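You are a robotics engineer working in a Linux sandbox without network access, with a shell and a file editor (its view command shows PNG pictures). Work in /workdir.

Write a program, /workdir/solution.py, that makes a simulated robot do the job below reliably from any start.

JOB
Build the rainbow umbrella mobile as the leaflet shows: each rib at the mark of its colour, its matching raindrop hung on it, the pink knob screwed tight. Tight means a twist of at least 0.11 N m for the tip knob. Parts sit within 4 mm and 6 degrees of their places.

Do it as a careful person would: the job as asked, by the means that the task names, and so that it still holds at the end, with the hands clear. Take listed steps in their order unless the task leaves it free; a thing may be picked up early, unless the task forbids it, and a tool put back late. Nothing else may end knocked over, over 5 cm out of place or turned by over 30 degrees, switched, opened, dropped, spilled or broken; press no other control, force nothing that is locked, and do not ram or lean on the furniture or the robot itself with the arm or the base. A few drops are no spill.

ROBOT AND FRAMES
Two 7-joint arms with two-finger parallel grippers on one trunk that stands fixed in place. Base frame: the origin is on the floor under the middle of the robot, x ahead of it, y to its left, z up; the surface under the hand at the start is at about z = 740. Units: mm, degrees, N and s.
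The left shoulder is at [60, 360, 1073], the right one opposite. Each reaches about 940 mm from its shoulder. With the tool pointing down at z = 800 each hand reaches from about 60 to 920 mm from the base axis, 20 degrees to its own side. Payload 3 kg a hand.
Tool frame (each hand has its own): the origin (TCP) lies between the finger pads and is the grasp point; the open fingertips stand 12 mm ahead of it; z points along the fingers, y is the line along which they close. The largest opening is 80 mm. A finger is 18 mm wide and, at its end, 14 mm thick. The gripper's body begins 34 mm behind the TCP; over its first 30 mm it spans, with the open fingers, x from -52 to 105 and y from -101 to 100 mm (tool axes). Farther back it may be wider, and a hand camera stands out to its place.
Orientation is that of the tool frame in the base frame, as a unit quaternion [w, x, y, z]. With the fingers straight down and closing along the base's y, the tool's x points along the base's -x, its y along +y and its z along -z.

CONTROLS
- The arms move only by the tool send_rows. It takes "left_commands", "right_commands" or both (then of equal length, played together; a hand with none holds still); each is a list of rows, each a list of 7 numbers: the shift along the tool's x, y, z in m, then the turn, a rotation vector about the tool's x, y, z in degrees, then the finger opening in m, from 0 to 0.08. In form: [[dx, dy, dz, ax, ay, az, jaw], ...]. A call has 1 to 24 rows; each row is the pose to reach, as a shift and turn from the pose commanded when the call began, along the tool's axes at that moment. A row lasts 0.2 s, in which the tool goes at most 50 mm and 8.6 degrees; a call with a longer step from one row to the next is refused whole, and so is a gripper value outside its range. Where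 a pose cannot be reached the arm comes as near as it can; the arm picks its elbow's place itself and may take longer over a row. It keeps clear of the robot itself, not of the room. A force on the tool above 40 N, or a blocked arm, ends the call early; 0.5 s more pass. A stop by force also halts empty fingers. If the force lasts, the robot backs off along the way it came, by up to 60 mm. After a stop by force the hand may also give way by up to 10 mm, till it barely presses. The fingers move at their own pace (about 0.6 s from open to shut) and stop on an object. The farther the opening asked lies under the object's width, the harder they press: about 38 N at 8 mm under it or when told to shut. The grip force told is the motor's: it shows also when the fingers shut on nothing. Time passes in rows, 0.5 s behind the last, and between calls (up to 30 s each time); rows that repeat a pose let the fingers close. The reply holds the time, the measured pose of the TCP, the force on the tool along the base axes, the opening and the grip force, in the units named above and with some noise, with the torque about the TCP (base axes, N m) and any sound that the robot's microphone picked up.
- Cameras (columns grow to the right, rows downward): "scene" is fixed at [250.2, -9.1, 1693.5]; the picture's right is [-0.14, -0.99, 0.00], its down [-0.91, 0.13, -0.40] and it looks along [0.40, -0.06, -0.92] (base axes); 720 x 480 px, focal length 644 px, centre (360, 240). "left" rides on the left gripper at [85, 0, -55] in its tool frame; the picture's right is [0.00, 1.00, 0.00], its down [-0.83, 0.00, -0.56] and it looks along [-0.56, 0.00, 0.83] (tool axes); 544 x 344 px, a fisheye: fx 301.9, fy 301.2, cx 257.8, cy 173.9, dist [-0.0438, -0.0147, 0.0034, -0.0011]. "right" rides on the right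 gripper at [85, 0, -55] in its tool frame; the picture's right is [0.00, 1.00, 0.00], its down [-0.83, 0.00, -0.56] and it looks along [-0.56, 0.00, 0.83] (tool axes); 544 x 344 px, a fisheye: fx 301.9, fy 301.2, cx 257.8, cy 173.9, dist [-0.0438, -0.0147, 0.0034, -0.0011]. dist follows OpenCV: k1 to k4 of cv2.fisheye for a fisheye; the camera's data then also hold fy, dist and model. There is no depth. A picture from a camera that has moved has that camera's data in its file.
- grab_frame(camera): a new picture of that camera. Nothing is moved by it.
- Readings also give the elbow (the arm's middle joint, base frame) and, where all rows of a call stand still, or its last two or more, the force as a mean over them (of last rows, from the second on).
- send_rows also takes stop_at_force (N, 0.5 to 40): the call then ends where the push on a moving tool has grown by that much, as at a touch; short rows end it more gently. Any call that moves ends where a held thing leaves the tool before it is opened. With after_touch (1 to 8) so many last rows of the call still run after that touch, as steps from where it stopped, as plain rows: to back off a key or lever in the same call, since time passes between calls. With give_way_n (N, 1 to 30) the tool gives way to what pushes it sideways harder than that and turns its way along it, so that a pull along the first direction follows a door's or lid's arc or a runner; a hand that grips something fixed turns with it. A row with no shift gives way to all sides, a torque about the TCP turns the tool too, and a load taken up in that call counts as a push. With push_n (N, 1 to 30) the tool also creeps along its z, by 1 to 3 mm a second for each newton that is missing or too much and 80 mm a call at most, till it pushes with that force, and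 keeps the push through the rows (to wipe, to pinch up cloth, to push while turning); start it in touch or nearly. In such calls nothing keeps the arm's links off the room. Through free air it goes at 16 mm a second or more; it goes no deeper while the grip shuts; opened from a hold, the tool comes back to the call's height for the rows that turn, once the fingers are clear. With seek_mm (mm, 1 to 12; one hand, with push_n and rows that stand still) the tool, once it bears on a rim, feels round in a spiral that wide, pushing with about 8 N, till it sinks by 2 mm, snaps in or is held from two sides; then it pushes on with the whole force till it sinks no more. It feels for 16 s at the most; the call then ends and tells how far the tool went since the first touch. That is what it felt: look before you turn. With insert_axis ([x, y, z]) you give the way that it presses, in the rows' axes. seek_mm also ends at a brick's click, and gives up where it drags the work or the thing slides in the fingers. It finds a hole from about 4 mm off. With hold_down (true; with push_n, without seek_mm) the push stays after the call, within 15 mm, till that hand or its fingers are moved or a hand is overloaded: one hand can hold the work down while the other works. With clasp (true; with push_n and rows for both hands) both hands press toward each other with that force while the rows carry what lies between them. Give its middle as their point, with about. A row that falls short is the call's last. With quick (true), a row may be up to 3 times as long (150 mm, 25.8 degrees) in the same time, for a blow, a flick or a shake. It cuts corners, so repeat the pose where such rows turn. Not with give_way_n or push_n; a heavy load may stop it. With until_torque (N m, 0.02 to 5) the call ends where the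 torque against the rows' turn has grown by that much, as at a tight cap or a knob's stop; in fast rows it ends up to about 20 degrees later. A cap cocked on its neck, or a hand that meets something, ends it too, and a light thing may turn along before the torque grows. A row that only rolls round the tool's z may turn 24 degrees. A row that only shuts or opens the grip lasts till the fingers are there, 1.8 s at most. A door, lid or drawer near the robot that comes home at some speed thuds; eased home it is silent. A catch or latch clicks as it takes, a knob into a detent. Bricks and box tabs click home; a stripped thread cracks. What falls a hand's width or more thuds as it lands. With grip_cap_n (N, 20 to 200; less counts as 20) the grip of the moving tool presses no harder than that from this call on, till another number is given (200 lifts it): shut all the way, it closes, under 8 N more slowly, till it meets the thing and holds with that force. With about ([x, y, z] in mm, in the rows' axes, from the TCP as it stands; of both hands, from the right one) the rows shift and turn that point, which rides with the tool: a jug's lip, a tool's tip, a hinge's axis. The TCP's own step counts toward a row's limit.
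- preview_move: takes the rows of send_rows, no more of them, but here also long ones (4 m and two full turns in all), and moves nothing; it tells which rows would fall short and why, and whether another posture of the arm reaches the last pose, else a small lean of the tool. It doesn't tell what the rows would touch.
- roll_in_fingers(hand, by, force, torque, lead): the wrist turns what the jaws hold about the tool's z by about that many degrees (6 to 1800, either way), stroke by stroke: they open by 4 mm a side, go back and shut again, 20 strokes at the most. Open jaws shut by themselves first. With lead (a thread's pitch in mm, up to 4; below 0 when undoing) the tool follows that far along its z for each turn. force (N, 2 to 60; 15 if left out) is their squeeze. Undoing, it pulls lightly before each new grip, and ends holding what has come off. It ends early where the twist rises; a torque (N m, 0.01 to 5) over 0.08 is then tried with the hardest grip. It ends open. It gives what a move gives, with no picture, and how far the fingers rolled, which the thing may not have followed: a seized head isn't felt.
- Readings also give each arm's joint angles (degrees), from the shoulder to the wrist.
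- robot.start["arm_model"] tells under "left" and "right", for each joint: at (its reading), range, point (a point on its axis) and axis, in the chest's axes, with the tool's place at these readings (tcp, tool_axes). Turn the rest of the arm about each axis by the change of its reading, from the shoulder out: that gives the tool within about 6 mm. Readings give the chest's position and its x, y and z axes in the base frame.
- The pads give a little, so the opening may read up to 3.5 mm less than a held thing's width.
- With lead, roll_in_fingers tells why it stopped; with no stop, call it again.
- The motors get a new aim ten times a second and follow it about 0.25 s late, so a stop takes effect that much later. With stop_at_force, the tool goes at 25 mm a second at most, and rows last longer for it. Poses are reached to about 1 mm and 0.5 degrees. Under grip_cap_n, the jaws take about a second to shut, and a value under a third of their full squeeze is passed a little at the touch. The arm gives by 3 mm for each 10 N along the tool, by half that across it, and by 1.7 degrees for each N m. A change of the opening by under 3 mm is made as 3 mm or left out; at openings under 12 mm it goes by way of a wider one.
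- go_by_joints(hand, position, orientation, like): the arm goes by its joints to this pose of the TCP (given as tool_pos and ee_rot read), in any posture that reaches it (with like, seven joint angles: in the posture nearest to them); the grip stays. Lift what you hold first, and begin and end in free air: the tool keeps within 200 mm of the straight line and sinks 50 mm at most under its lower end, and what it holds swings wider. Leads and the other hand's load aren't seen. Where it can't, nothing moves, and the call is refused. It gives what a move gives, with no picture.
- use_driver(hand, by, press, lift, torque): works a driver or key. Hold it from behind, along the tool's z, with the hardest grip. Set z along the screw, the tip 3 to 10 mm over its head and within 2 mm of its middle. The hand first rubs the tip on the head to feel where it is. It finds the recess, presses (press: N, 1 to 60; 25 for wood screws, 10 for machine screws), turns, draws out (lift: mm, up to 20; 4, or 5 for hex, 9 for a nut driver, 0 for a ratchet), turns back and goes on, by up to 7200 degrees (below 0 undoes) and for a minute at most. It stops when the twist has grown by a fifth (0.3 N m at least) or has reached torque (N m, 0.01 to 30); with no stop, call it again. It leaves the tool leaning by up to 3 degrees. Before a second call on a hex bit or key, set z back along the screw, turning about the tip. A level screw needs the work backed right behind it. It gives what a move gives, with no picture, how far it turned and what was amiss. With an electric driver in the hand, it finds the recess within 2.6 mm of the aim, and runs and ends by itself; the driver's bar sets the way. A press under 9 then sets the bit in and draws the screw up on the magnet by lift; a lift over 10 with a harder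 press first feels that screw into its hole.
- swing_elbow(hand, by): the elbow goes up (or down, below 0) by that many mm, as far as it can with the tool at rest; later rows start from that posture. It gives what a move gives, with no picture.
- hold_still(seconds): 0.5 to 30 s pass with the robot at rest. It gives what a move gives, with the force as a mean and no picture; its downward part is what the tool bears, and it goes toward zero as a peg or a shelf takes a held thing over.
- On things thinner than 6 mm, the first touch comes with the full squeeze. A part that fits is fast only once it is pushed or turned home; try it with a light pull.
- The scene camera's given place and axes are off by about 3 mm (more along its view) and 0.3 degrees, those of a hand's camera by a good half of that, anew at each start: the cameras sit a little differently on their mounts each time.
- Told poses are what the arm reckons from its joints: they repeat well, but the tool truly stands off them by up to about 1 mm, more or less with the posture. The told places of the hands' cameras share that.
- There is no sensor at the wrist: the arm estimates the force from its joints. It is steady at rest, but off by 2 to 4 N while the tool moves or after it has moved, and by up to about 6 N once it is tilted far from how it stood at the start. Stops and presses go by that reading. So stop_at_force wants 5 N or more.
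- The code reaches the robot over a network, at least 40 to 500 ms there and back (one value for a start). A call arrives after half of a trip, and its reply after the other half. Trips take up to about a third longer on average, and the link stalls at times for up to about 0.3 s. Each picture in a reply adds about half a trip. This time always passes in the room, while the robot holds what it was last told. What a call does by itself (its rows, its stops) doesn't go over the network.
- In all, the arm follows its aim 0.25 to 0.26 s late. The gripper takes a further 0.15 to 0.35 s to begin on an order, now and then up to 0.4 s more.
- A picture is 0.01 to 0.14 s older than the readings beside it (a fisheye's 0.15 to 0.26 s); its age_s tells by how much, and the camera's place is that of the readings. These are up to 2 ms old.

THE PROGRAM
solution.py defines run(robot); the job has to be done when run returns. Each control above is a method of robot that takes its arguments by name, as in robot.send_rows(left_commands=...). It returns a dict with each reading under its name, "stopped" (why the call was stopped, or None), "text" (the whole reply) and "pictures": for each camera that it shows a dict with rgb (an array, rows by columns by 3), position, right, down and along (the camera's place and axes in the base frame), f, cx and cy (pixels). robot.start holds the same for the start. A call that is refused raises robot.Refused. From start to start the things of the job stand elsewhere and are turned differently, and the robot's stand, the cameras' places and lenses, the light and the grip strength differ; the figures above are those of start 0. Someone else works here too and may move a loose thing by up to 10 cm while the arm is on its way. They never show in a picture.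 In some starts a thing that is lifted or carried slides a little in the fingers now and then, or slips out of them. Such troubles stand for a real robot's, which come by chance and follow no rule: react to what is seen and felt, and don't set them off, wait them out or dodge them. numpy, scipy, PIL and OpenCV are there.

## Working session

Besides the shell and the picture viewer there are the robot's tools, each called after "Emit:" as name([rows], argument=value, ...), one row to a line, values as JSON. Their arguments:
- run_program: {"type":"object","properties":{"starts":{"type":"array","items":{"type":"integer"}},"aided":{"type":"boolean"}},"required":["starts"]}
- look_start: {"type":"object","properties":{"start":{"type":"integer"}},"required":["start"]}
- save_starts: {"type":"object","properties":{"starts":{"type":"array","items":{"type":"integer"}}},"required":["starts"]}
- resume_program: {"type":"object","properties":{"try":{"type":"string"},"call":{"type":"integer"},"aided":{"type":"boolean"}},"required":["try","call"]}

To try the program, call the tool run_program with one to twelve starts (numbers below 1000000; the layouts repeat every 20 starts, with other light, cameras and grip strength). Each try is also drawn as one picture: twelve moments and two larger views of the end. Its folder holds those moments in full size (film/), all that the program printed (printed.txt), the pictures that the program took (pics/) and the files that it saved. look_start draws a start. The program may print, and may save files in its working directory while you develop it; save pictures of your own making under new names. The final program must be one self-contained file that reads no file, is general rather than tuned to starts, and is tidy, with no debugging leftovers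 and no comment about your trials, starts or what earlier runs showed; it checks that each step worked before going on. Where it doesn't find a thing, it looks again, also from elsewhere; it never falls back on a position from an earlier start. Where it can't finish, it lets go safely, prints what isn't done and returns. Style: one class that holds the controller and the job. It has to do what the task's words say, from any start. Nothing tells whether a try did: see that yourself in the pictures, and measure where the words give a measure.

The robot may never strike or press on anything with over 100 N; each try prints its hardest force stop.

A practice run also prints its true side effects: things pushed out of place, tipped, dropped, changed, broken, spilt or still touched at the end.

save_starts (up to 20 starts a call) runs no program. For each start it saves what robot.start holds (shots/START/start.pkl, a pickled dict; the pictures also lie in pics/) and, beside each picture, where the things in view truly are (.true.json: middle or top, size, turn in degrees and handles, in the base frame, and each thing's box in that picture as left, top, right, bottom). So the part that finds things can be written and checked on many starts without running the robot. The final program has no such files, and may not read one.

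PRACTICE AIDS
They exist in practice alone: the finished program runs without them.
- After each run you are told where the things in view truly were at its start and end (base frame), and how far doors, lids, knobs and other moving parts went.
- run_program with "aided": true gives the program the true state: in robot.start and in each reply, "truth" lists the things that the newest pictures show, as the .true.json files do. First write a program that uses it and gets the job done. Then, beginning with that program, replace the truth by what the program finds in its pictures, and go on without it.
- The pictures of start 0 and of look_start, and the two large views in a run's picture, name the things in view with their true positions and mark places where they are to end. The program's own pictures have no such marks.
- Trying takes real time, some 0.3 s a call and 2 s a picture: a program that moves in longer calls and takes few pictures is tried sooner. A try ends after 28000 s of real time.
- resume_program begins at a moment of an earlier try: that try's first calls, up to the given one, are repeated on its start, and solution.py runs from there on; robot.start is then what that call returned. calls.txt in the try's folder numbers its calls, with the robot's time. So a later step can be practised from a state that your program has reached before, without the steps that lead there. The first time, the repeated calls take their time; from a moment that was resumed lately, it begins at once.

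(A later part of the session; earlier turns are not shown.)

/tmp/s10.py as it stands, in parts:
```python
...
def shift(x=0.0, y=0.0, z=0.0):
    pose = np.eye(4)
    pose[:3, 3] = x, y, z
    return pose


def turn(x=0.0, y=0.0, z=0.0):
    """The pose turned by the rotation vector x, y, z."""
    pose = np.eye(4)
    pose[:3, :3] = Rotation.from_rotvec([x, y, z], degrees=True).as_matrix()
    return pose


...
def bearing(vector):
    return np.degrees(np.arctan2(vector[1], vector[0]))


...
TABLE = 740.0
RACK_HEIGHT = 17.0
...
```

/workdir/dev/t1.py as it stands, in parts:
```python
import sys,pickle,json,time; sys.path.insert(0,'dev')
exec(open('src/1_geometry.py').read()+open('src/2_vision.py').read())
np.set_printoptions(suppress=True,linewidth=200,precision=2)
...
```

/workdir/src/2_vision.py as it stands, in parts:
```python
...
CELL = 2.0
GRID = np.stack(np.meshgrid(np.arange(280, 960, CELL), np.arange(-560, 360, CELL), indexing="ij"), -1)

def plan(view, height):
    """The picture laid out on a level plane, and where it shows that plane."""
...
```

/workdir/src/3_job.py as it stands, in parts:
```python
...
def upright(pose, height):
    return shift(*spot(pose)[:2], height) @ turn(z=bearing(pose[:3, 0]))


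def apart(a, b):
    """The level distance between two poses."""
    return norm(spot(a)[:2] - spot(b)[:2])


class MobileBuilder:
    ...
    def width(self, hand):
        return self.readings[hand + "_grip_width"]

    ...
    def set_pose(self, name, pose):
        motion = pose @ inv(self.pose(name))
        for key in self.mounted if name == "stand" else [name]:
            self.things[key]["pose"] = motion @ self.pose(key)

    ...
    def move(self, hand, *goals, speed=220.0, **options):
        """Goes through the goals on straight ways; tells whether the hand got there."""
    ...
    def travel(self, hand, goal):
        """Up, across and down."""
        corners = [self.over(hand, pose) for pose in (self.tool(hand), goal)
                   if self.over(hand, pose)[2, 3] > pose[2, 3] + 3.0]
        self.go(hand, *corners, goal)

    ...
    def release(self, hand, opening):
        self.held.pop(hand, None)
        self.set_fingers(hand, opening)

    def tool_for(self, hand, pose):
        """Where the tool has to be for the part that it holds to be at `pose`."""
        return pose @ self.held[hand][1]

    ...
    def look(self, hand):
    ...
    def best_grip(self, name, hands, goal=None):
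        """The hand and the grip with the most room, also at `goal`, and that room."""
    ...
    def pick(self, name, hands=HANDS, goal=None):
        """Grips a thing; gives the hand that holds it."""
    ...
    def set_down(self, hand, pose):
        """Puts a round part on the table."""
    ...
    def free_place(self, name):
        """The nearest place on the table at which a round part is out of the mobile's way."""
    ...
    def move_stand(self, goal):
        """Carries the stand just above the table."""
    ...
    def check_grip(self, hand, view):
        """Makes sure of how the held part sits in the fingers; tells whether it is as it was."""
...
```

```bash
cd /workdir && sed -n 1,420p src/3_job.py
```

```text
# ------------------------------------------------------------------ the job

HANDS = ("left", "right")
OTHER = {"left": "right", "right": "left"}
SIDE = {"left": 1.0, "right": -1.0}
SHOULDER = {"left": np.array([60.0, 360.0]), "right": np.array([60.0, -360.0])}
REACH = 800.0               # from a shoulder, over the table
CLEAR_HEIGHT = 945.0        # above all that stands on the table
ELBOW_ROOM = 178.0          # round the stand's axis, for a hand beside the ribs
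TIGHT = 0.11
NOTCH = shift(80.6, 0.0, -2.2)      # a hanging raindrop's hole, in its rib's frame
DROP_LEAN = 15.0
TRIES = 2


class Trouble(Exception):
    """A step did not work."""


def kind_of(name):
    return name.split()[-1]


def slot_pose(stand, colour):
    return stand @ turn(z=colour * SECTOR) @ shift(x=SLOT_RADIUS)


def upright(pose, height):
    return shift(*spot(pose)[:2], height) @ turn(z=bearing(pose[:3, 0]))


def apart(a, b):
    """The level distance between two poses."""
    return norm(spot(a)[:2] - spot(b)[:2])


class MobileBuilder:
    def __init__(self, robot):
        self.robot = robot
        self.readings = dict(robot.start)
        self.opening = {hand: 80.0 for hand in HANDS}
        self.mount = {hand: np.eye(4) for hand in HANDS}    # corrections of the cameras' places
        self.white = {}
        self.things = {}
        self.held = {}              # hand: the name of what it holds, and the tool in that thing's frame
        self.mounted = ["stand"]    # the stand and all that is on it
        self.site = None            # where the mobile is built

    # -------------------------------------------------------------- moving

    def tool(self, hand):
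        w, x, y, z = self.readings[hand + "_ee_rot"]
        pose = shift(*self.readings[hand + "_tool_pos"])
        pose[:3, :3] = Rotation.from_quat([x, y, z, w]).as_matrix()
        return pose

    def width(self, hand):
        return self.readings[hand + "_grip_width"]

    def pose(self, name):
        return self.things[name]["pose"]

    def set_pose(self, name, pose):
        motion = pose @ inv(self.pose(name))
        for key in self.mounted if name == "stand" else [name]:
            self.things[key]["pose"] = motion @ self.pose(key)

    def call(self, control, **arguments):
        reply = getattr(self.robot, control)(**arguments)
        self.readings.update(reply)
        for hand, (name, grip) in self.held.items():
            self.set_pose(name, self.tool(hand) @ inv(grip))
        return reply

    def wrist(self, hand, pose):
        """The middle of the wrist's range at this place, as a turn about the vertical."""
        return bearing(spot(pose)[:2] - SHOULDER[hand]) - 57.0 * SIDE[hand]

    def yaw(self, hand, pose):
        return wrap(bearing(pose[:3, 1]) - 90.0, self.wrist(hand, pose))

    def strain(self, hand, pose):
        """Below 1 where the arm reaches a pose, and the smaller the more easily."""
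        return max(norm(spot(pose @ shift(z=-210))[:2] - SHOULDER[hand]) / REACH,
                   abs(self.yaw(hand, pose) - self.wrist(hand, pose)) / 165.0)

    def send(self, hand, poses, start=None, **options):
        """Plays poses as rows; tells whether they all ran."""
        start = self.tool(hand) if start is None else start
        rows = [[*(step[:3] / 1000), *step[3:], self.opening[hand] / 1000]
                for step in (untwist(inv(start) @ pose) for pose in poses)]
        reply = self.call("send_rows", **{hand + "_commands": np.array(rows).tolist()}, **options)
        miss = untwist(inv(poses[-1]) @ self.tool(hand))
        return not reply["stopped"] and norm(miss[:3]) < 12.0 and norm(miss[3:]) < 4.0

    def leg(self, hand, start, goal, speed):
        """The poses of a straight move that eases in and out."""
        swing = self.yaw(hand, goal) - self.yaw(hand, start)
        tilt = untwist(inv(start) @ turn(z=-swing) @ goal)[3:]
        way = spot(goal) - spot(start)
        count = int(max(norm(way) / (0.2 * speed), (abs(swing) + norm(tilt)) / 8.2) + 2.0)
        pace = np.minimum(np.minimum(np.arange(1, count + 1), np.arange(count, 0, -1)) / 2.0, 1.0)
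        return [shift(*(spot(start) + part * way)) @ turn(z=part * swing) @ shift(*-spot(start))
                @ start @ turn(*(part * tilt)) for part in np.cumsum(pace) / pace.sum()]

    def move(self, hand, *goals, speed=220.0, **options):
        """Goes through the goals on straight ways; tells whether the hand got there."""
        poses = [self.tool(hand)]
        for goal in goals:
            poses += self.leg(hand, poses[-1], goal, speed)
        poses.append(poses[-1])
        for chunk in np.array_split(np.arange(1, len(poses)), int(np.ceil((len(poses) - 1) / 21))):
            if not self.send(hand, [poses[k] for k in chunk], poses[chunk[0] - 1], **options):
                return False
        return True

    def go(self, hand, *goals, **options):
        if not self.move(hand, *goals, **options):
            raise Trouble(f"the {hand} hand did not get where it should")

    def settle(self, hand, goal):
        """Goes to a pose in free air and makes up for what the arm falls short."""
        for _ in range(3):
            self.go(hand, goal, speed=50.0)
            if apart(self.tool(hand), goal) < 0.4 and abs(self.tool(hand)[2, 3] - goal[2, 3]) < 0.8:
                break

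    def rise(self, hand, height):
        self.go(hand, self.tool(hand) @ shift(z=-height), speed=70.0)

    def over(self, hand, pose):
        """The pose lifted till the hand and its load clear all that is on the table."""
        load = 70.0 if hand in self.held and kind_of(self.held[hand][0]) in ("rib", "raindrop") else 15.0
        return shift(z=max(CLEAR_HEIGHT + load - pose[2, 3], 0.0)) @ pose

    def travel(self, hand, goal):
        """Up, across and down."""
        corners = [self.over(hand, pose) for pose in (self.tool(hand), goal)
                   if self.over(hand, pose)[2, 3] > pose[2, 3] + 3.0]
        self.go(hand, *corners, goal)

    def park(self, hand):
        rest = shift(340.0, 400.0 * SIDE[hand], 1130.0) @ DOWN
        if apart(self.tool(hand), rest) > 30.0:
            self.travel(hand, rest)

    def set_fingers(self, hand, opening):
        self.opening[hand] = opening
        self.send(hand, [self.tool(hand)] * 2)

    def hold(self, hand, name):
        """Notes that the hand holds a thing, which the fingers have centred between them."""
        pose = inv(self.tool(hand)) @ self.pose(name)
        normal = pose[:3, 1] if kind_of(name) in ("rib", "raindrop") else unit(np.cross(pose[:3, 2], (1, 0, 0)))
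        pose[:3, :3] = turn(*np.degrees(np.cross(normal, (0, np.sign(normal[1]), 0))))[:3, :3] @ pose[:3, :3]
        pose[1, 3] = 0.0
        self.held[hand] = name, inv(pose)
        self.set_pose(name, self.tool(hand) @ pose)

    def holder(self, name):
        return next((hand for hand, (key, _) in self.held.items() if key == name), None)

    def release(self, hand, opening):
        self.held.pop(hand, None)
        self.set_fingers(hand, opening)

    def tool_for(self, hand, pose):
        """Where the tool has to be for the part that it holds to be at `pose`."""
        return pose @ self.held[hand][1]

    def room(self, pose, opening, skip):
        """The least gap between the hand, as it comes along its z, and the things round it."""
        points = carry(inv(pose), np.vstack([carry(item["pose"], item["shape"]["skin"])
                                             for name, item in self.things.items() if name not in skip]))
        gaps = [np.maximum(low - [0, 0, 1000] - points, points - high)
                for _, low, high, _ in hand_shape(opening)["solids"]]
        return min((norm(np.maximum(gap, 0), axis=1) + np.minimum(gap.max(1), 0)).min() for gap in gaps)

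    def overreach(self, pose):
        """How far the hand goes behind the racks, where the leaflet leans back."""
        corners = carry(pose, [(0, 101, -36), (0, -101, -36), (106, 0, -38), (-53, 0, -42)])
        behind = corners[:, 0] - self.pose("rib rack")[0, 3] - 0.65 * (corners[:, 2] - TABLE)
        return max(behind.max() - 125.0, 0.0)

    # -------------------------------------------------------------- seeing

    def look(self, hand):
        picture = self.call("grab_frame", camera=hand)["pictures"][hand]
        u, _, v = np.linalg.svd(np.array([picture["right"], picture["down"], picture["along"]]).T)
        told = shift(*picture["position"])
        told[:3, :3] = u @ v
        tool = told @ inv(CAMERA)
        if hand not in self.white:
            self.white[hand] = white_balance(picture["rgb"])
        return {"rgb": (picture["rgb"] / self.white[hand]).astype(np.float32),
                "pose": tool @ self.mount[hand] @ CAMERA, "tool": tool, "hand": hand,
                "opening": self.width(hand), "focal": np.array([picture["f"], picture["fy"]]),
                "centre": np.array([picture["cx"], picture["cy"]]) - 0.5, "dist": list(picture["dist"]),
                "hands": [thing(hand_shape(self.width(h)), self.tool(h)) for h in HANDS]}

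    def calibrate(self, hand, views):
        """Finds how the camera sits on the hand from the finger pads in its pictures."""
        own = [{**view, "pose": CAMERA, "hands": []} for view in views]
        motion, share, _ = fit(own, [thing(pads_shape(views[0]["opening"]), np.eye(4), DARK)],
                               [2, 2, 2, 0.2, 0.2, 0.2], reaches=(12, 8, 4, 2, 2), frame=shift(*spot(CAMERA)))
        if share < 0.5:
            raise Trouble(f"the {hand} camera does not show its fingers")
        self.mount[hand] = inv(motion)
        for view in views:
            view["pose"] = view["tool"] @ self.mount[hand] @ CAMERA

    def match(self, views, names, slack, guess=None, **options):
        """Fits known things as one body; gives the first one's pose, the share and the points found."""
        guess = self.pose(names[0]) if guess is None else guess
        step = guess @ inv(self.pose(names[0]))
        items = [{**self.things[name], "pose": step @ self.pose(name)} for name in names]
        others = [item for name, item in self.things.items() if name not in names]
        motion, share, found = fit(views, items, slack, others, **options)
        return motion @ guess, share, found

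    def locate(self, views, name, slack, least=0.6, **options):
        """Corrects the pose of a thing that is about where it is thought to be; tells whether it is."""
        pose, share, _ = self.match(views, self.mounted if name == "stand" else [name], slack, **options)
        if share > least:
            self.set_pose(name, pose)
        return share > least

    def find_rack(self, views, kind):
        best = 0.0, None, None
        for guess in rack_guesses(views, SHAPES[kind + " rack"]):
            parts = [thing(SHAPES[kind], guess @ place) for place in RACK_PLACES[kind]]
            votes = np.array([face_tones(views, part, [p for p in parts if p is not part]) for part in parts])
            for part, tone in zip(parts, linear_sum_assignment(-votes)[1]):
                part["tone"] = tone
            motion, share, _ = fit(views, parts, [6, 6, 1, 0.1, 0.1, 3], reaches=(8, 6, 4, 3, 2), frame=guess)
            if share > best[0]:
                best = share, motion @ guess, [{**part, "pose": motion @ part["pose"]} for part in parts]
        share, rack, parts = best
        if share > 0.4:
            self.things[kind + " rack"] = thing(SHAPES[kind + " rack"], rack)
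            self.things.update({f"{COLOURS[part['tone']]} {kind}": part for part in parts})
        return share > 0.4

    def find(self, views, name):
        """Searches the whole table for the stand, the ring or the knob; tells whether it is there."""
        self.things.setdefault(name, thing(SHAPES[name], np.eye(4), {"ring": DARK, "knob": PINK}.get(name)))
        if name == "stand":
            ribs = [self.things[key]["tone"] for key in self.mounted if kind_of(key) == "rib"]
            names, guesses = self.mounted, stand_guesses(views, ribs)
        else:
            names, guesses = [name], {"ring": ring_guesses, "knob": knob_guesses}[name](views)
        slack = [8, 8, 0.3, 0.1, 0.1, 6 if name == "stand" else 0.1]
        matches = [self.match(views, names, slack, guess, reaches=(14, 9, 6, 4, 2.5, 2)) for guess in guesses]
        pose, share, _ = max(matches, key=lambda match: match[2] * (match[1] > 0.55))
        if share > 0.55:
            self.set_pose(name, upright(pose, guesses[0][2, 3]))
        return share > 0.55

    def see_stand(self, view):
        """Makes sure of the stand's pose, last by its hub alone, as the ribs have play."""
        self.set_pose("stand", upright(self.pose("stand"), HUB_TOP))
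        if not (self.locate([view], "stand", [3, 3, 0.8, 0.1, 0.1, 2], 0.55) or self.find([view], "stand")):
            raise Trouble("the stand is not to be seen")
        pose, share, found = self.match([view], ["stand"], [1, 1, 0.5, 0.1, 0.1, 1], reaches=(3, 2, 2))
        if share > 0.6 and found > 30:
            self.set_pose("stand", pose)

    def survey(self):
        views = []
        for hand, y in (("left", 110.0), ("right", -230.0)):
            own = []
            for x, tilt in ((540.0, 0.0), (620.0, 28.0)):
                self.travel(hand, shift(x, y, 1060.0) @ turn(y=tilt) @ DOWN)
                own.append(self.look(hand))
            self.calibrate(hand, own)
            views += own
            self.park(hand)
        for kind in ("rib", "raindrop"):
            if not self.find_rack(views, kind):
                raise Trouble(f"the {kind}s were not found")
        for name in ("stand", "ring", "knob"):
            if not self.find(views, name):
                raise Trouble(f"the {name} was not found")
        x, y, _ = spot(self.pose("rib rack"))
        y = (y + self.pose("raindrop rack")[1, 3]) / 2 - 2.0
        reached = [SHOULDER[hand][0] + np.sqrt((REACH - beyond) ** 2 - (y - SHOULDER[hand][1]) ** 2)
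                   for hand, beyond in (("left", 55.0), ("right", 180.0))]
        self.site = shift(min(x - 50.0, *reached), y, HUB_TOP)

    # -------------------------------------------------------------- picking up and setting down

    def grips(self, name):
        """The ways to take a thing, as tool poses in its frame, and its width between the fingers."""
        kind, down = kind_of(name), turn(x=180)
        if kind == "rib":
            return [shift(17, 0, 49) @ turn(x=angle) @ down for angle in (0, -6, 6)], 4.0
        if kind == "raindrop":
            return [shift(z=35) @ turn(z=angle) @ down for angle in (0, 180)], 4.0
        if kind != "stand":
            height, width = {"ring": (14.5, 36.0), "knob": (16.0, 25.0)}[kind]
        elif "knob" in self.mounted:
            height, width = KNOB_SEAT + 16.0, 25.0
        elif len(self.mounted) > 1:
            height, width = (KNOB_SEAT if "ring" in self.mounted else RING_SEAT) + 14.0, 5.0
        else:
            height, width = 48.0, 14.0
        return [shift(z=height) @ turn(z=angle) @ down for angle in range(0, 360, 15)], width

    def best_grip(self, name, hands, goal=None):
        """The hand and the grip with the most room, also at `goal`, and that room."""
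        grips, width = self.grips(name)
        skip = self.mounted if name == "stand" else [name]
        places, options = [self.pose(name)] + ([] if goal is None else [goal]), []
        for rank, grip in enumerate(grips):
            poses = [place @ grip for place in places]
            room = min(self.room(pose, width + 14.0, skip) for pose in poses)
            for hand in hands:
                strain = max(self.strain(hand, pose) for pose in poses)
                swing = abs(self.yaw(hand, poses[0]) - self.yaw(hand, self.tool(hand)))
                if strain < 1.0:
                    merit = min(room, 12.0) - 0.1 * self.overreach(poses[0]) - 0.05 * lean(poses[0])
                    options.append((merit - strain - 0.002 * swing, rank, hand, room))
        if not options:
            raise Trouble(f"the {name} is out of reach")
        _, rank, hand, room = max(options)
        return hand, grips[rank], room

    def see_before_grip(self, view, name):
        """Finds a thing from close by; tells whether it is where it was thought to be."""
        before, kind = self.pose(name), kind_of(name)
        if kind == "stand":
            self.see_stand(view)
        elif kind in ("ring", "knob"):
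            if not (self.locate([view], name, [3, 3, 0.3, 0.1, 0.1, 0.1]) or self.find([view], name)):
                raise Trouble(f"the {name} is not to be seen")
        else:
            row = [name] + [key for key in self.things
                            if kind_of(key) == kind and key not in [name, *self.mounted]]
            pose, share, _ = self.match([view], row, [2, 2, 1, 0.1, 0.1, 0.5])
            if not self.locate([view], name, [0.5, 0.5, 0.3, 1, 1, 1], guess=pose if share > 0.5 else None,
                               reaches=(3, 2, 2)):
                raise Trouble(f"the {name} is not to be seen")
        return apart(before, self.pose(name)) < 8.0

    def pick(self, name, hands=HANDS, goal=None):
        """Grips a thing; gives the hand that holds it."""
        if self.holder(name):
            return self.holder(name)
        width = self.grips(name)[1]
        for _ in range(3):
            hand, grip, room = self.best_grip(name, hands, goal)
            if room < 2.0:
                raise Trouble(f"there is no room to take the {name}")
            self.park(OTHER[hand])
            self.opening[hand] = width + 14.0
            self.travel(hand, shift(z=50.0) @ self.pose(name) @ grip)
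            if self.see_before_grip(self.look(hand), name):
                break
        else:
            raise Trouble(f"the {name} does not stay put")
        self.go(hand, self.pose(name) @ grip, speed=25.0, stop_at_force=8.0)
        self.set_fingers(hand, 0.0)
        if abs(self.width(hand) - width) > 2.5:
            raise Trouble(f"the {name} is not between the fingers")
        self.hold(hand, name)
        return hand

    def set_down(self, hand, pose):
        """Puts a round part on the table."""
        name = self.held[hand][0]
        self.travel(hand, self.tool_for(hand, shift(z=15.0) @ pose))
        self.check_grip(hand, self.look(hand))
        self.move(hand, self.tool_for(hand, shift(z=-1.0) @ pose), speed=15.0, stop_at_force=7.0)
        self.release(hand, self.width(hand) + 14.0)
        self.set_pose(name, pose)

    def free_place(self, name):
        """The nearest place on the table at which a round part is out of the mobile's way."""
        rack, now = self.pose("rib rack"), self.pose(name)
        places = [shift(rack[0, 3] - 150.0, self.site[1, 3] + y, TABLE) for y in range(-320, 281, 40)]
        for place in sorted(places, key=lambda place: apart(place, now)):
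            place = place @ turn(z=bearing(now[:3, 0]))
            others = [self.pose(key) for key in ("ring", "knob", "stand") if key != name]
            if apart(place, self.site) > ELBOW_ROOM and min(apart(place, other) for other in others) > 85.0:
                return place
        raise Trouble(f"there is no free place for the {name}")

    def move_stand(self, goal):
        """Carries the stand just above the table."""
        hand = self.pick("stand", goal=goal)
        self.go(hand, shift(z=7.0) @ self.tool(hand), speed=25.0)
        self.move(hand, self.tool_for(hand, shift(z=7.0) @ goal), speed=25.0, stop_at_force=10.0)
        self.go(hand, shift(z=-7.5) @ self.tool(hand), speed=15.0)
        self.release(hand, self.width(hand) + 24.0)
        self.rise(hand, 60.0)
        self.see_stand(self.look(hand))

    def set_stand(self):
        """Brings the stand to the site, turned so that the left wrist reaches all its slots."""
        for _ in range(3):
            stand = self.pose("stand")
            yaw = bearing(stand[:3, 0])
            error = ((self.wrist("left", self.site) - yaw) % SECTOR - SECTOR / 2) * (len(self.mounted) < 8)
            if apart(stand, self.site) < 15.0 and abs(error) < 8.0:
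                return
            self.move_stand(self.site @ turn(z=yaw + error))
        raise Trouble("the stand does not get to its place")

    def clear_site(self, name):
        """Sets the ring or the knob aside where it would end under the ribs or in the stand's way."""
        start = spot(self.pose("stand"))
        way = [shift(*(start + part * (spot(self.site) - start))) for part in np.linspace(0, 1, 9)]
        if self.holder(name) or apart(self.pose(name), self.site) < ELBOW_ROOM \
                or min(apart(self.pose(name), pose) for pose in way) < 92.0:
            place = self.free_place(name)
            self.set_down(self.pick(name, goal=place), place)

    # -------------------------------------------------------------- what is in the hand
```

```bash
cd /workdir && sed -n 420,620p src/3_job.py
```

```text
    # -------------------------------------------------------------- what is in the hand

    def check_grip(self, hand, view):
        """Makes sure of how the held part sits in the fingers; tells whether it is as it was."""
        name = self.held[hand][0]
        if self.width(hand) < 1.5:
            raise Trouble(f"the {name} has slipped out")
        if name in ("ring", "knob"):
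            steady = self.locate([view], name, [3, 0.5, 3, 0.3, 6, 0.1], frame=self.tool(hand),
                                 reaches=(12, 8, 4, 2, 2))
        else:
            step = far_end_shift(view, self.things[name])
            steady = step is not None and norm(step) < 1.3
            if steady:
                self.set_pose(name, shift(*step) @ self.pose(name))
        self.hold(hand, name)
        return steady

    def gauge(self, hand):
        """Shows a flat part that has slid in the fingers to the other hand's camera."""
        name, other, side = self.held[hand][0], OTHER[hand], SIDE[hand]
        station = shift(self.site[0, 3], self.site[1, 3] + 120.0 * side, 1020.0)
        self.travel(hand, station @ DOWN)
        self.travel(other, station @ shift(-15.0, -165.0 * side, 75.0) @ turn(z=90.0 * side) @ turn(y=-34) @ DOWN)
        view, tool = self.look(other), self.tool(hand)
        self.park(other)
        matches = [self.match([view], [name], [8, 0.8, 8, 0.3, 15, 0.3], tool @ turn(y=angle) @ inv(self.held[hand][1]),
                              frame=tool, reaches=(12, 8, 5, 3, 2)) for angle in range(-40, 41, 10)]
        pose, share, _ = max(matches, key=lambda match: match[2])
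        if share < 0.55:
            raise Trouble(f"the {name} is not to be made out in the fingers")
        self.set_pose(name, pose)
        self.hold(hand, name)
        step = far_end_shift(self.look(hand), self.things[name])
        if step is not None:
            self.set_pose(name, shift(*step) @ self.pose(name))
            self.hold(hand, name)

    def bring(self, hand, place):
        """Brings the held part to `place()`, which moves with the stand, and looks at both."""
        for _ in range(3):
            self.travel(hand, self.over(hand, self.tool_for(hand, place())))
            views = [self.look(hand)]
            self.see_stand(views[0])
            if self.check_grip(hand, views[0]):
                self.go(hand, self.tool_for(hand, place()))
                views.append(self.look(hand))
                self.see_stand(views[1])
                if self.check_grip(hand, views[1]):
                    return views
            self.gauge(hand)
        raise Trouble(f"the {self.held[hand][0]} keeps sliding in the fingers")

    def insert(self, hand, seat, depth):
        """Lowers the held part `depth` into its seat; on the rim it feels for the way in."""
        name = self.held[hand][0]
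        self.settle(hand, self.tool_for(hand, shift(z=depth + 6.0) @ seat))
        self.move(hand, self.tool_for(hand, shift(z=-1.5) @ seat), speed=8.0, stop_at_force=7.0)
        if self.pose(name)[2, 3] - seat[2, 3] > depth - 4.0:
            self.send(hand, [self.tool(hand)] * 4, push_n=10.0, seek_mm=4.0,
                      insert_axis=(-self.tool(hand)[2, :3]).tolist())
        if self.pose(name)[2, 3] - seat[2, 3] > depth - 7.0:
            raise Trouble(f"the {name} did not go in")

    # -------------------------------------------------------------- the leaflet's steps

    def on_axis(self, hand, height):
        """The pose for a held round part over the hub, with the camera looking between two ribs."""
        stand = self.pose("stand")
        gap = (self.wrist(hand, stand) + 180.0 - bearing(stand[:3, 0])) // SECTOR + 0.5
        pose = upright(stand, stand[2, 3] + height)
        return pose @ turn(z=gap * SECTOR - bearing(self.held[hand][1][:3, 0]))

    def mount_rib(self, name):
        def slot():
            return slot_pose(self.pose("stand"), self.things[name]["tone"])

        if not self.held:
            self.set_stand()
        hand = self.pick(name, ["left"])
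        self.rise(hand, 25.0)
        self.bring(hand, lambda: slot() @ shift(0.0, 8.0, 40.0))
        self.insert(hand, slot(), TAB_DEPTH)
        self.release(hand, 16.0)
        self.rise(hand, 45.0)
        view = self.look(hand)
        self.see_stand(view)
        if not self.locate([view], name, [1, 1, 1, 3, 3, 3], guess=slot() @ turn(y=1.2)):
            raise Trouble(f"the {name} does not stand in its slot")
        self.mounted.append(name)

    def put_ring(self, name):
        hand = self.pick(name)
        self.bring(hand, lambda: self.on_axis(hand, STUD_TOP + 25.0))
        seat = self.on_axis(hand, RING_SEAT)
        self.insert(hand, seat, STUD_TOP - RING_SEAT)
        self.release(hand, 50.0)
        self.rise(hand, 50.0)
        view = self.look(hand)
        self.see_stand(view)
        if not self.locate([view], name, [1, 1, 1, 2, 2, 0.1], guess=seat):
            raise Trouble("the ring does not lie on the ribs")
        self.mounted.append(name)

    def screw_knob(self, name):
        hand = self.pick(name)
        self.bring(hand, lambda: self.on_axis(hand, STUD_TOP + 25.0))
        seat = self.on_axis(hand, KNOB_SEAT)
        self.settle(hand, self.tool_for(hand, self.on_axis(hand, STUD_TOP + 6.0)))
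        if self.move(hand, self.tool_for(hand, seat), speed=5.0, stop_at_force=6.0):
            raise Trouble("the knob missed the stud")
        start = self.tool(hand)
        del self.held[hand]
        for by in (360, 1800, 1800):
            reply = self.call("roll_in_fingers", hand=hand, by=by, force=15.0, torque=0.18, lead=1.4)
            self.opening[hand] = 42.0
            self.locate([self.look(hand)], name, [1, 1, 3, 0.3, 0.3, 0.1], reaches=(14, 8, 4, 2, 2))
            self.go(hand, shift(*spot(self.pose(name))[:2], seat[2, 3] + 17.0) @ shift(*-spot(start)) @ start)
            if reply["stopped"]:
                break
        self.set_fingers(hand, 0.0)
        for _ in range(2):
            self.move(hand, self.tool(hand) @ turn(z=3), self.tool(hand) @ turn(z=6), self.tool(hand) @ turn(z=9))
            self.call("hold_still", seconds=1.0)
        self.set_fingers(hand, 42.0)
        self.call("hold_still", seconds=1.0)
        self.mounted.append(name)
        self.rise(hand, 60.0)
        self.see_stand(self.look(hand))

    def hang_raindrop(self, name):
        rib = name.replace("raindrop", "rib")

        def hook(out, up):
            poses = [self.pose(rib) @ NOTCH @ shift(out, 0.0, up) @ turn(y=DROP_LEAN) @ turn(z=side)
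                     for side in (-90, 90)]
            return min(poses, key=lambda pose: abs(self.yaw(hand, self.tool_for(hand, pose))
                                                   - self.wrist(hand, self.pose("stand"))))

        if not self.held:
            self.set_stand()
        hand = self.pick(name, ["right"])
        self.rise(hand, 25.0)
        views = self.bring(hand, lambda: hook(28.0, 6.2))
        if not self.locate(views, rib, [2, 2, 2, 2, 3, 2], reaches=(5, 3, 2, 2)):
            raise Trouble(f"the {rib} is not to be seen")
        self.settle(hand, self.tool_for(hand, hook(19.0, 6.2)))
        self.move(hand, self.tool_for(hand, hook(0.0, 6.2)), speed=8.0, stop_at_force=6.0)
        self.locate([self.look(hand)], rib, [4, 0.5, 0.3, 0.2, 0.2, 0.5], reaches=(20, 10, 5, 3, 2))
        if abs((inv(self.pose(rib) @ NOTCH) @ self.pose(name))[0, 3]) > 2.0:
            self.go(hand, shift(*self.pose(rib)[:3, 0] * 28.0) @ self.tool(hand), speed=12.0)
            raise Trouble(f"the {name} did not go over its hook")
        self.go(hand, self.tool_for(hand, hook(0.0, 0.5)), speed=10.0)
        hanging = hook(0.0, 0.0)
        self.release(hand, 12.0)
        self.opening[hand] = 22.0
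        self.rise(hand, 40.0)
        if not self.locate([self.look(hand)], name, [2, 2, 2, 5, 5, 5],
                           guess=upright(hanging, hanging[2, 3])):
            raise Trouble(f"the {name} does not hang on its rib")
        self.mounted.append(name)

    def recover(self):
        """Gets the hands clear after a step that did not work."""
        for hand in HANDS:
            if hand in self.held and (self.width(hand) < 1.5 or self.held[hand][0] == "stand"):
                del self.held[hand]
            if self.tool(hand)[2, 3] < CLEAR_HEIGHT:
                if hand not in self.held:
                    self.set_fingers(hand, min(self.width(hand) + 8.0, 80.0))
                self.move(hand, self.over(hand, self.tool(hand)), speed=60.0)

    def attempt(self, step, name):
        """Does a step, anew where it goes wrong; tells whether it worked."""
        for _ in range(TRIES):
            try:
                step(name)
                return True
            except (Trouble, self.robot.Refused) as trouble:
                print(f"{name}: {trouble}")
                self.recover()
        return False

    def run(self):
        self.survey()
        steps = [(self.clear_site, "knob"), (self.clear_site, "ring")]
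        steps += [(self.mount_rib, colour + " rib") for colour in COLOURS]
        steps += [(self.put_ring, "ring"), (self.screw_knob, "knob")]
        steps += [(self.hang_raindrop, colour + " raindrop") for colour in COLOURS]
        for step, name in steps:
            if not self.attempt(step, name):
                for hand in list(self.held):
                    self.release(hand, 40.0)
        for hand in HANDS:
            self.park(hand)


def run(robot):
    MobileBuilder(robot).run()
```

```bash
cd /workdir && cat dev/hook.py dev/mk.sh dev/rp.py dev/plan.py dev/lay.py; ls runs shots
```

```text
# ================================================================== dev hook
import pickle as _pk, time as _tm, traceback as _tb, os as _os, sys as _sys
np.set_printoptions(suppress=True, linewidth=220, precision=2)
_LOG = []; _REC = []; _FITS = []; _STATES = {}; _B = []
_init0 = MobileBuilder.__init__
def _init(self, robot): _init0(self, robot); _B.append(self)
MobileBuilder.__init__ = _init
def _snap(b):
    import copy
    d = {k: copy.deepcopy(v) for k, v in vars(b).items() if k not in ('robot', 'readings', 'things')}
    d['things'] = {n: dict(t, shape=_name(t), pose=t['pose'].copy()) for n, t in b.things.items()}
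    return d
def restore(robot, run, call):
    'call: numbered as in that run\'s own log'
    b = MobileBuilder(robot); d = _pk.load(open(f'/workdir/runs/{run}/states.pkl', 'rb'))[call]
    vars(b).update(d)
    for t in b.things.values(): t['shape'] = SHAPES[t['shape']]
    rec = _pk.load(open(f'/workdir/runs/{run}/rec.pkl', 'rb'))
    for r in rec[:call + 1]: b.readings.update(r[2])
    b.readings.update(robot.start)
    return b
def log(*a): _LOG.append(' '.join(str(x) for x in a))
def brief(p): return np.round([*spot(p), *Rotation.from_matrix(p[:3,:3]).as_euler('ZYX',degrees=True)],1)
class Spy:
    def __init__(s, robot, replay=None):
        s.r = robot; s.replay = replay or []; s.start = s.replay[0][2] if s.replay else robot.start; s.n = 0; s.h = 'left'
        _REC.append(('start', {}, s.start))
    def __getattr__(s, name):
        if name == 'Refused': return s.r.Refused
        def f(**kw):
            if _B: _STATES[s.n] = _snap(_B[-1])
            s.n += 1
            if s.n < len(s.replay):
                rep = s.replay[s.n][2]
                assert s.replay[s.n][0] == name, ('replay differs', s.n, name, s.replay[s.n][0])
            else:
                try: rep = getattr(s.r, name)(**kw)
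                except Exception as e:
                    log(f'#{s.n}', name, 'REFUSED', e); raise
            _REC.append((name, kw, rep))
            h = s.h = kw.get('hand') or ('left' if 'left_commands' in kw else 'right' if 'right_commands' in kw else s.h)
            o = {k: v for k, v in kw.items() if not k.endswith('_commands')}
            if name == 'grab_frame': log(f'#{s.n} picture', kw['camera'], *[l for l in rep['text'].split('\n') if l.startswith('heard')])
            elif h + '_tool_pos' in rep:
                log(f'#{s.n}', name[:4], h[0], len(kw.get(h + '_commands', [])), o or '', 'p', np.array(rep[h + '_tool_pos']), 'F', np.array(rep[h + '_ft_force']), 'M', rep[h + '_moment'][2], 'w', rep[h + '_grip_width'], 't', rep['clock'], 'STOP ' + str(rep['stopped'])[:90] if rep['stopped'] else '')
                extra = [l for l in rep['text'].split('\n') if not l.startswith(('left', 'right', 'clock', 'chest', 'stopped'))]
                if extra: log('     text:', ' | '.join(extra)[:400])
            return rep
        return f
_fit0 = fit
def _name(it):
    for k, v in SHAPES.items():
        if it['shape'] is v: return k
    return 'pads'
def fit(views, items, slack, others=(), **kw):
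    r = _fit0(views, items, slack, others, **kw)
    fr = kw.get('frame'); fr = items[0]['pose'] if fr is None else fr
    log(f'   fit{len(_FITS)}', _name(items[0]), items[0]['tone'], f'x{len(items)} v{len(views)}', 'd', untwist(inv(fr) @ r[0] @ fr), 'share %.2f n %d' % r[1:3], 'at', brief(r[0] @ fr))
    _FITS.append(dict(views=list(views), items=[dict(i) for i in items], others=[dict(i) for i in others], slack=slack, kw=kw, out=r))
    return r
def _finish():
    open('log.txt', 'w').write('\n'.join(_LOG) + '\n')
    _pk.dump(_REC, open('rec.pkl', 'wb')); _pk.dump(_STATES, open('states.pkl', 'wb'))
    if _os.environ.get('KEEPFITS'): _pk.dump(_FITS, open('fits.pkl', 'wb'))
_run0 = globals().get('run')
RESUME = None
def run(robot):
    replay = None
    if RESUME: replay = _pk.load(open(f'/workdir/runs/{RESUME[0]}/rec.pkl', 'rb'))[:RESUME[1] + 1]
    try: (globals().get('experiment') or _run0)(Spy(robot, replay))
    except Exception: log(_tb.format_exc()); print(_tb.format_exc()[-500:])
    finally: _finish()

_print0 = print
def print(*a): log('PRINT', *a); _print0(*a)
_att0 = MobileBuilder.attempt
def _att(self, step, *a): log('=====', step.__name__, *a); return _att0(self, step, *a)
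MobileBuilder.attempt = _att
_fes0 = far_end_shift
def far_end_shift(view, item):
    r = _fes0(view, item); log('   far end', None if r is None else view['tool'][:3, :3].T @ r); return r
#!/bin/bash
# mk.sh [experiment files]: dev build
cd /workdir; cat src/*.py dev/hook.py "$@" > solution.py; python3 -c "import ast;ast.parse(open('solution.py').read())"
"""offline replay of a recorded run through the current solution.py: rp.load(run) -> namespace with _FITS"""
import sys,pickle; sys.path.insert(0,'dev')
from mont import *
def load(run,upto=None,src='solution.py'):
    G={}; exec(open(src).read(),G)
    rec=pickle.load(open(f'runs/{run}/rec.pkl','rb'))[:upto]
    class Dead:
        Refused=RuntimeError
        def __getattr__(s,n): raise EOFError
    try: (G.get('experiment') or G['_run0'])(G['Spy'](Dead(),rec))
    except Exception as e: print('replay ended:',repr(e)[:200])
    G['rec']=rec
    return G
def overlay(G,v,items,others=(),s=3,pad=20,reach=2,size=None):
    im=up(np.clip(v['rgb'],0,255).astype(np.uint8),s); P=[]
    for it in items:
        pts,sl,off,w=G['match_edges'](v,it,reach,[*v['hands'],*others,*(m for m in items if m is not it)])
        if not len(pts): continue
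        px=G['project'](v,pts); P.append(px)
        for p,o,k in zip(px,off,w):
            c=(0,255,0) if k>0 and abs(o)<1 else (255,255,0) if k>0 else (255,0,255)
            cv2.circle(im,tuple(int(round(a*16)) for a in (p+0.5)*s-0.5),16,c,-1,cv2.LINE_AA,4)
    if P:
        P=np.vstack(P); lo=np.maximum(P.min(0)-pad,0); hi=P.max(0)+pad
        im=im[int(lo[1]*s):int(hi[1]*s),int(lo[0]*s):int(hi[0]*s)]
    if size: im=im[:size[1],:size[0]]
    return im[::-1,::-1].copy()
def show(G,ids,cols=3,s=3,**kw):
    ims=[];lab=[]
    for i in ids:
        f=G['_FITS'][i]; items=[{**it,'pose':f['out'][0]@it['pose']} for it in f['items']]
        for v in f['views']:
            ims.append(overlay(G,v,items,f['others'],s,**kw)); lab.append(f"{i} {f['out'][1]:.2f}")
    mont(ims,cols,labels=lab)
def pics(run,ids=None,cols=3,s=1):
    rec=pickle.load(open(f'runs/{run}/rec.pkl','rb'))
    P=[(i,r[2]['pictures'][r[1]['camera']]['rgb']) for i,r in enumerate(rec) if r[0]=='grab_frame' and (ids is None or i in ids)]
    mont([up(p[::-1,::-1].copy(),s) for i,p in P],cols,labels=[i for i,p in P])
if __name__=='__main__':
    a=sys.argv
    if a[1]=='pics': pics(a[2],None if a[3]=='all' else [int(x) for x in a[3].split(',')],int(a[4]),float(a[5]))
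    if a[1]=='fits': show(load(a[2]),[int(x) for x in a[3].split(',')],int(a[4]),float(a[5]))
    if a[1]=='log': print('\n'.join(load(a[2])['_LOG']))
"""offline: run the program on recorded surveys, print the plan for ring / knob / stand"""
import sys,glob; sys.path.insert(0,'dev')
from rp import *
for run in sys.argv[1:]:
    G=load(run,upto=11); print(run,*[l for l in G['_LOG'] if 'PRINT' in l or 'Trace' in l])
    b=G['_B'][-1]
    print(' site',G['brief'](b.site)[:2],*[(n,G['brief'](b.pose(n))[:2]) for n in ('stand','ring','knob')])
    for n in ('knob','ring','stand'):
        try:
            pl=b.free_place(n) if n!='stand' else b.site@G['turn'](z=G['bearing'](b.pose(n)[:3,0]))
            h,g,r=b.best_grip(n,G['HANDS'],pl); print('  ',n,G['brief'](pl)[:2],h,round(b.yaw(h,b.pose(n)@g)),round(r,1))
        except Exception as e: print('  ',n,repr(e))
import sys,json,pickle,glob; sys.path.insert(0,'dev')
from geo import *; from mont import *
def layout(s):
    T={}
    for f in glob.glob(f'shots/{s%20}/pics/*.true.json'):
        for t in json.load(open(f))['things']: T.setdefault(t['name'],set()).add((*t['centre'],t['yaw']))
    R=np.array(list(T['umbrella rib'])); P=np.array(list(T['raindrop pendant']))
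    rx=600+50*round((R[:,0].mean()-600)/50); oy=R[0,1]-183
    return rx,oy,list(T['mobile stand'])[0],list(T.get('crown ring',[(0,0,0,0)]))[0]
if __name__=='__main__':
  ims=[];lab=[]
  for s in range(20):
    d=pickle.load(open(f'shots/{s}/start.pkl','rb')); rx,oy,st,rg=layout(s); print(s,rx,oy,st,rg)
    im=rect(d['pictures']['scene'],[rx,oy,740],[0,-1,0],[1,0,0],(-320,520),(-230,330),0.45,grid=0)
    for x in (-200,105,206): cv2.line(im,(0,int((330-x)*.45)),(im.shape[1],int((330-x)*.45)),(0,255,0),1)
    for y in (158,-287,-223): cv2.line(im,(int((320-y)*.45),0),(int((320-y)*.45),im.shape[0]),(0,255,0),1)
    ims.append(im); lab.append(s)
  mont(ims,4,labels=lab)
runs:
002_start0
003_start0
004_start0
004_start20
004_start40
005_start1
005_start2
005_start3
005_start4
005_start5
005_start6
005_start7
005_start8
006_start0
007_start0
008_start0
009_start11
009_start7
010_start7
011_start7

shots:
0
1
10
11
12
13
14
15
16
17
18
19
2
3
4
5
6
7
8
9
```

```bash
cd /workdir && python3 dev/lay.py
```

```text
0 600 0.0 (576.0, -27.0, 824.0, 145.0) (430.0, -223.0, 746.0, -35.0)
1 600 0.0 (661.0, -86.0, 824.0, 44.0) (567.0, 61.0, 746.0, 117.0)
2 650 -100.0 (694.0, -203.0, 824.0, -7.0) (623.0, -30.0, 746.0, -62.0)
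3 650 0.0 (729.0, -33.0, 824.0, 63.0) (520.0, 54.0, 746.0, -22.0)
4 550 -50.0 (531.0, -134.0, 824.0, -175.0) (412.0, 1.0, 746.0, -65.0)
5 600 0.0 (622.0, -4.0, 824.0, -161.0) (760.0, 34.0, 746.0, 20.0)
6 600 0.0 (696.0, -31.0, 824.0, 31.0) (470.0, -44.0, 746.0, 167.0)
7 700 -50.0 (665.0, -96.0, 824.0, 156.0) (538.0, -11.0, 746.0, 65.0)
8 600 0.0 (625.0, -15.0, 824.0, 160.0) (758.0, -37.0, 746.0, 47.0)
9 650 0.0 (647.0, -72.0, 824.0, 136.0) (797.0, 50.0, 746.0, -55.0)
10 600 0.0 (548.0, -39.0, 824.0, -90.0) (717.0, -6.0, 746.0, 170.0)
11 600 0.0 (556.0, -75.0, 824.0, 172.0) (627.0, 65.0, 746.0, -19.0)
12 650 -50.0 (712.0, -132.0, 824.0, 129.0) (687.0, 16.0, 746.0, 177.0)
13 600 0.0 (628.0, -20.0, 824.0, -137.0) (469.0, -105.0, 746.0, 127.0)
14 650 -100.0 (689.0, -94.0, 824.0, -5.0) (802.0, -105.0, 746.0, 159.0)
15 600 0.0 (657.0, -74.0, 824.0, 6.0) (538.0, -47.0, 746.0, -62.0)
16 650 -100.0 (754.0, -96.0, 824.0, -39.0) (484.0, 7.0, 746.0, 149.0)
17 650 -100.0 (741.0, -150.0, 824.0, 129.0) (567.0, -41.0, 746.0, 124.0)
18 600 0.0 (598.0, -37.0, 824.0, 115.0) (445.0, -251.0, 746.0, -168.0)
19 600 0.0 (648.0, -16.0, 824.0, 94.0) (433.0, -221.0, 746.0, 72.0)
```

View /workdir/v/a.png

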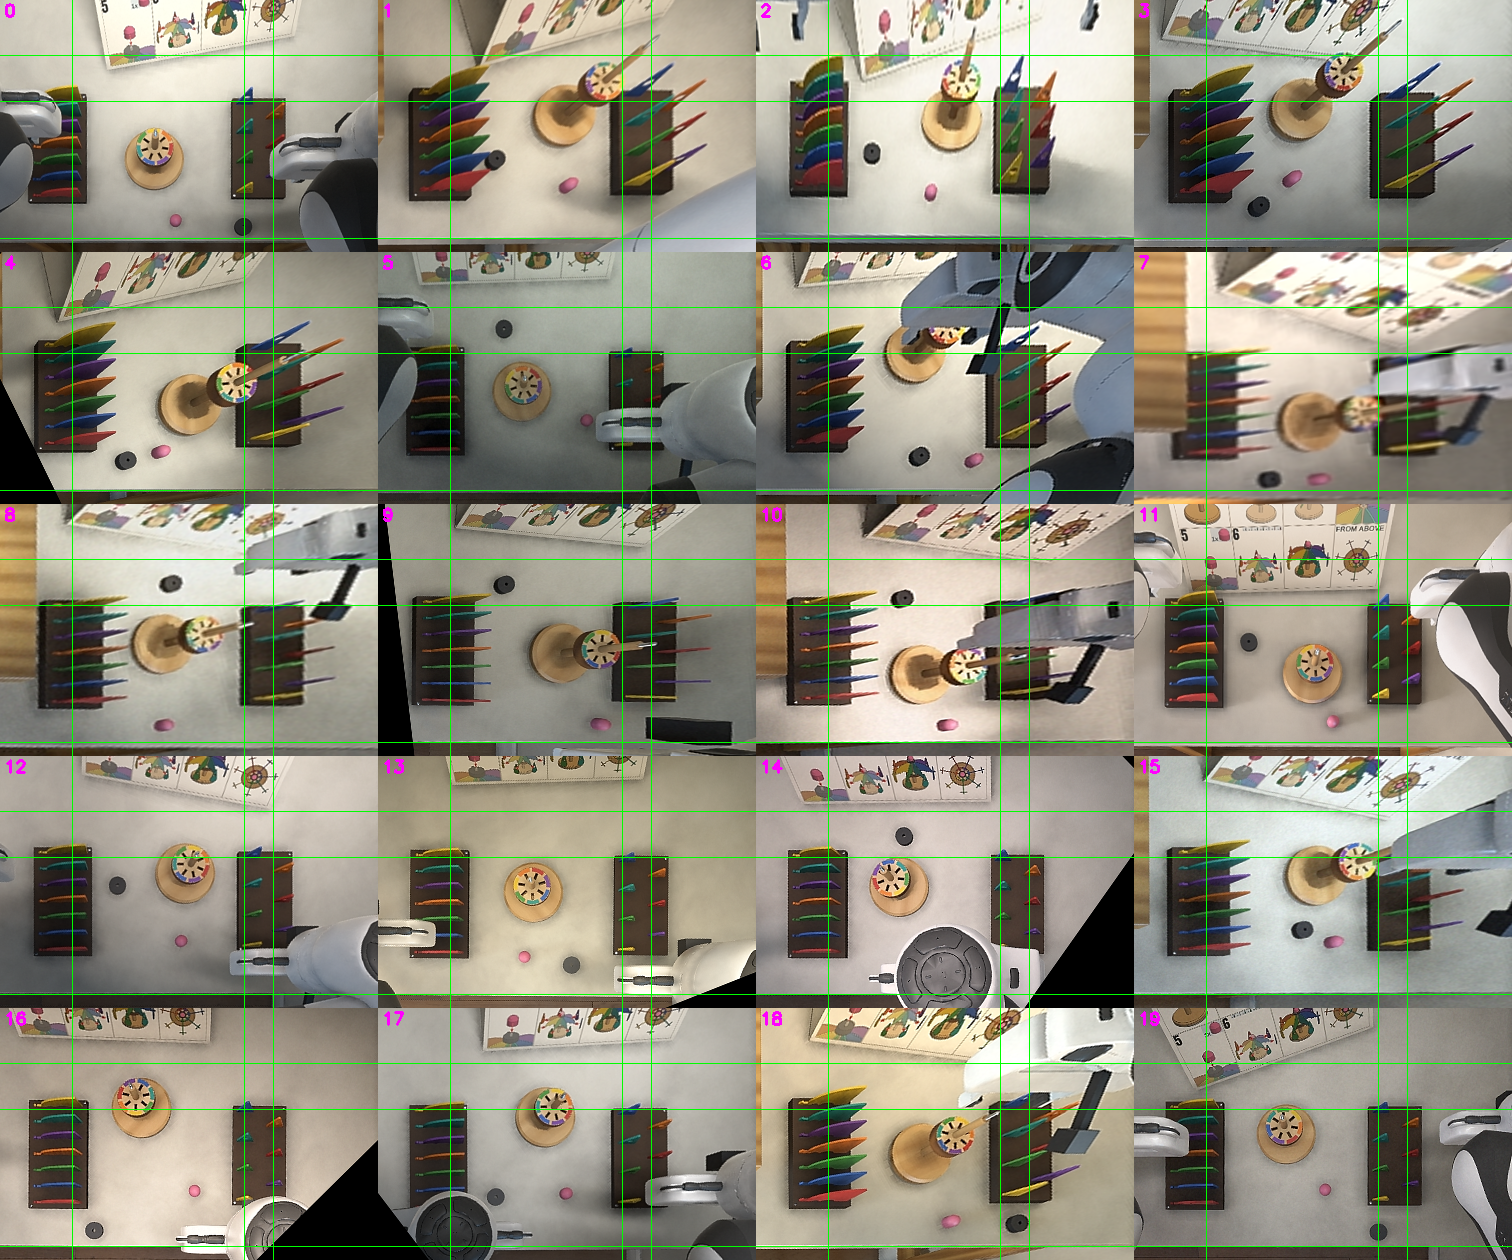

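```bash
cd /workdir && python3 - <<'E'
import re
p='src/3_job.py'; s=open(p).read()
old=s[s.index('    def free_place(self, name):'):s.index('    def move_stand(self, goal):')]
new='''    def free_place(self, name):
        """A place for a round part beyond the raindrops' rack, away from the other one."""
        other = self.pose("ring" if name == "knob" else "knob")
        places = [shift(x, -175.0, -RACK_HEIGHT) @ upright(self.pose("raindrop rack"), TABLE + RACK_HEIGHT)
                  for x in (-60.0, 60.0)]
        return max(places, key=lambda place: min(apart(place, other), 100.0))

'''
s=s.replace(old,new)
old=s[s.index('    def set_down(self, hand, pose):'):s.index('    def free_place(self, name):')]
new='''    def set_down(self, hand, place):
        """Puts a round part on the table, with the hand's narrow side toward the racks."""
        name, grip = self.held[hand]
        pose = place @ turn(z=-90.0 - bearing(place[:3, :3] @ grip[:3, 0]))
        self.travel(hand, self.tool_for(hand, shift(z=15.0) @ pose))
        self.check_grip(hand, self.look(hand))
        self.move(hand, self.tool_for(hand, shift(z=-1.0) @ pose), speed=15.0, stop_at_force=7.0)
        self.release(hand, self.width(hand) + 14.0)
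        self.set_pose(name, pose)

'''
s=s.replace(old,new)
s=s.replace('''            place = self.free_place(name)
            self.set_down(self.pick(name, goal=place), place)
''','''            self.set_down(self.pick(name, ["right"]), self.free_place(name))
''')
open(p,'w').write(s)
p='src/2_vision.py'; s=open(p).read()
s=s.replace('np.arange(-560, 360, CELL)','np.arange(-660, 360, CELL)')
open(p,'w').write(s)
p='dev/plan.py'; s=open(p).read()
s=s.replace("h,g,r=b.best_grip(n,G['HANDS'],pl)","h,g,r=b.best_grip(n,G['HANDS'],pl) if n=='stand' else b.best_grip(n,['right'])")
open(p,'w').write(s)
E
dev/mk.sh; python3 dev/plan.py 009_start7 009_start11
```

```text
replay ended: EOFError()
009_start7
 site [616.8 -87.3] ('stand', array([664.2, -96. ])) ('ring', array([537.6, -11.3])) ('knob', array([ 538.9, -115.9]))
   knob [ 640.3 -480.4] right 0 34.4
   ring [ 640.3 -480.4] right 0 24.7
   stand [616.8 -87.3] right 2 113.9
replay ended: EOFError()
009_start11
 site [550.1 -37.6] ('stand', array([556.8, -76. ])) ('ring', array([627.8,  63.9])) ('knob', array([ 452.6, -121.3]))
   knob [ 540.2 -430.8] right 0 19.0
   ring [ 540.2 -430.8] right 90 13.1
   stand [550.1 -37.6] right 3 94.3
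```

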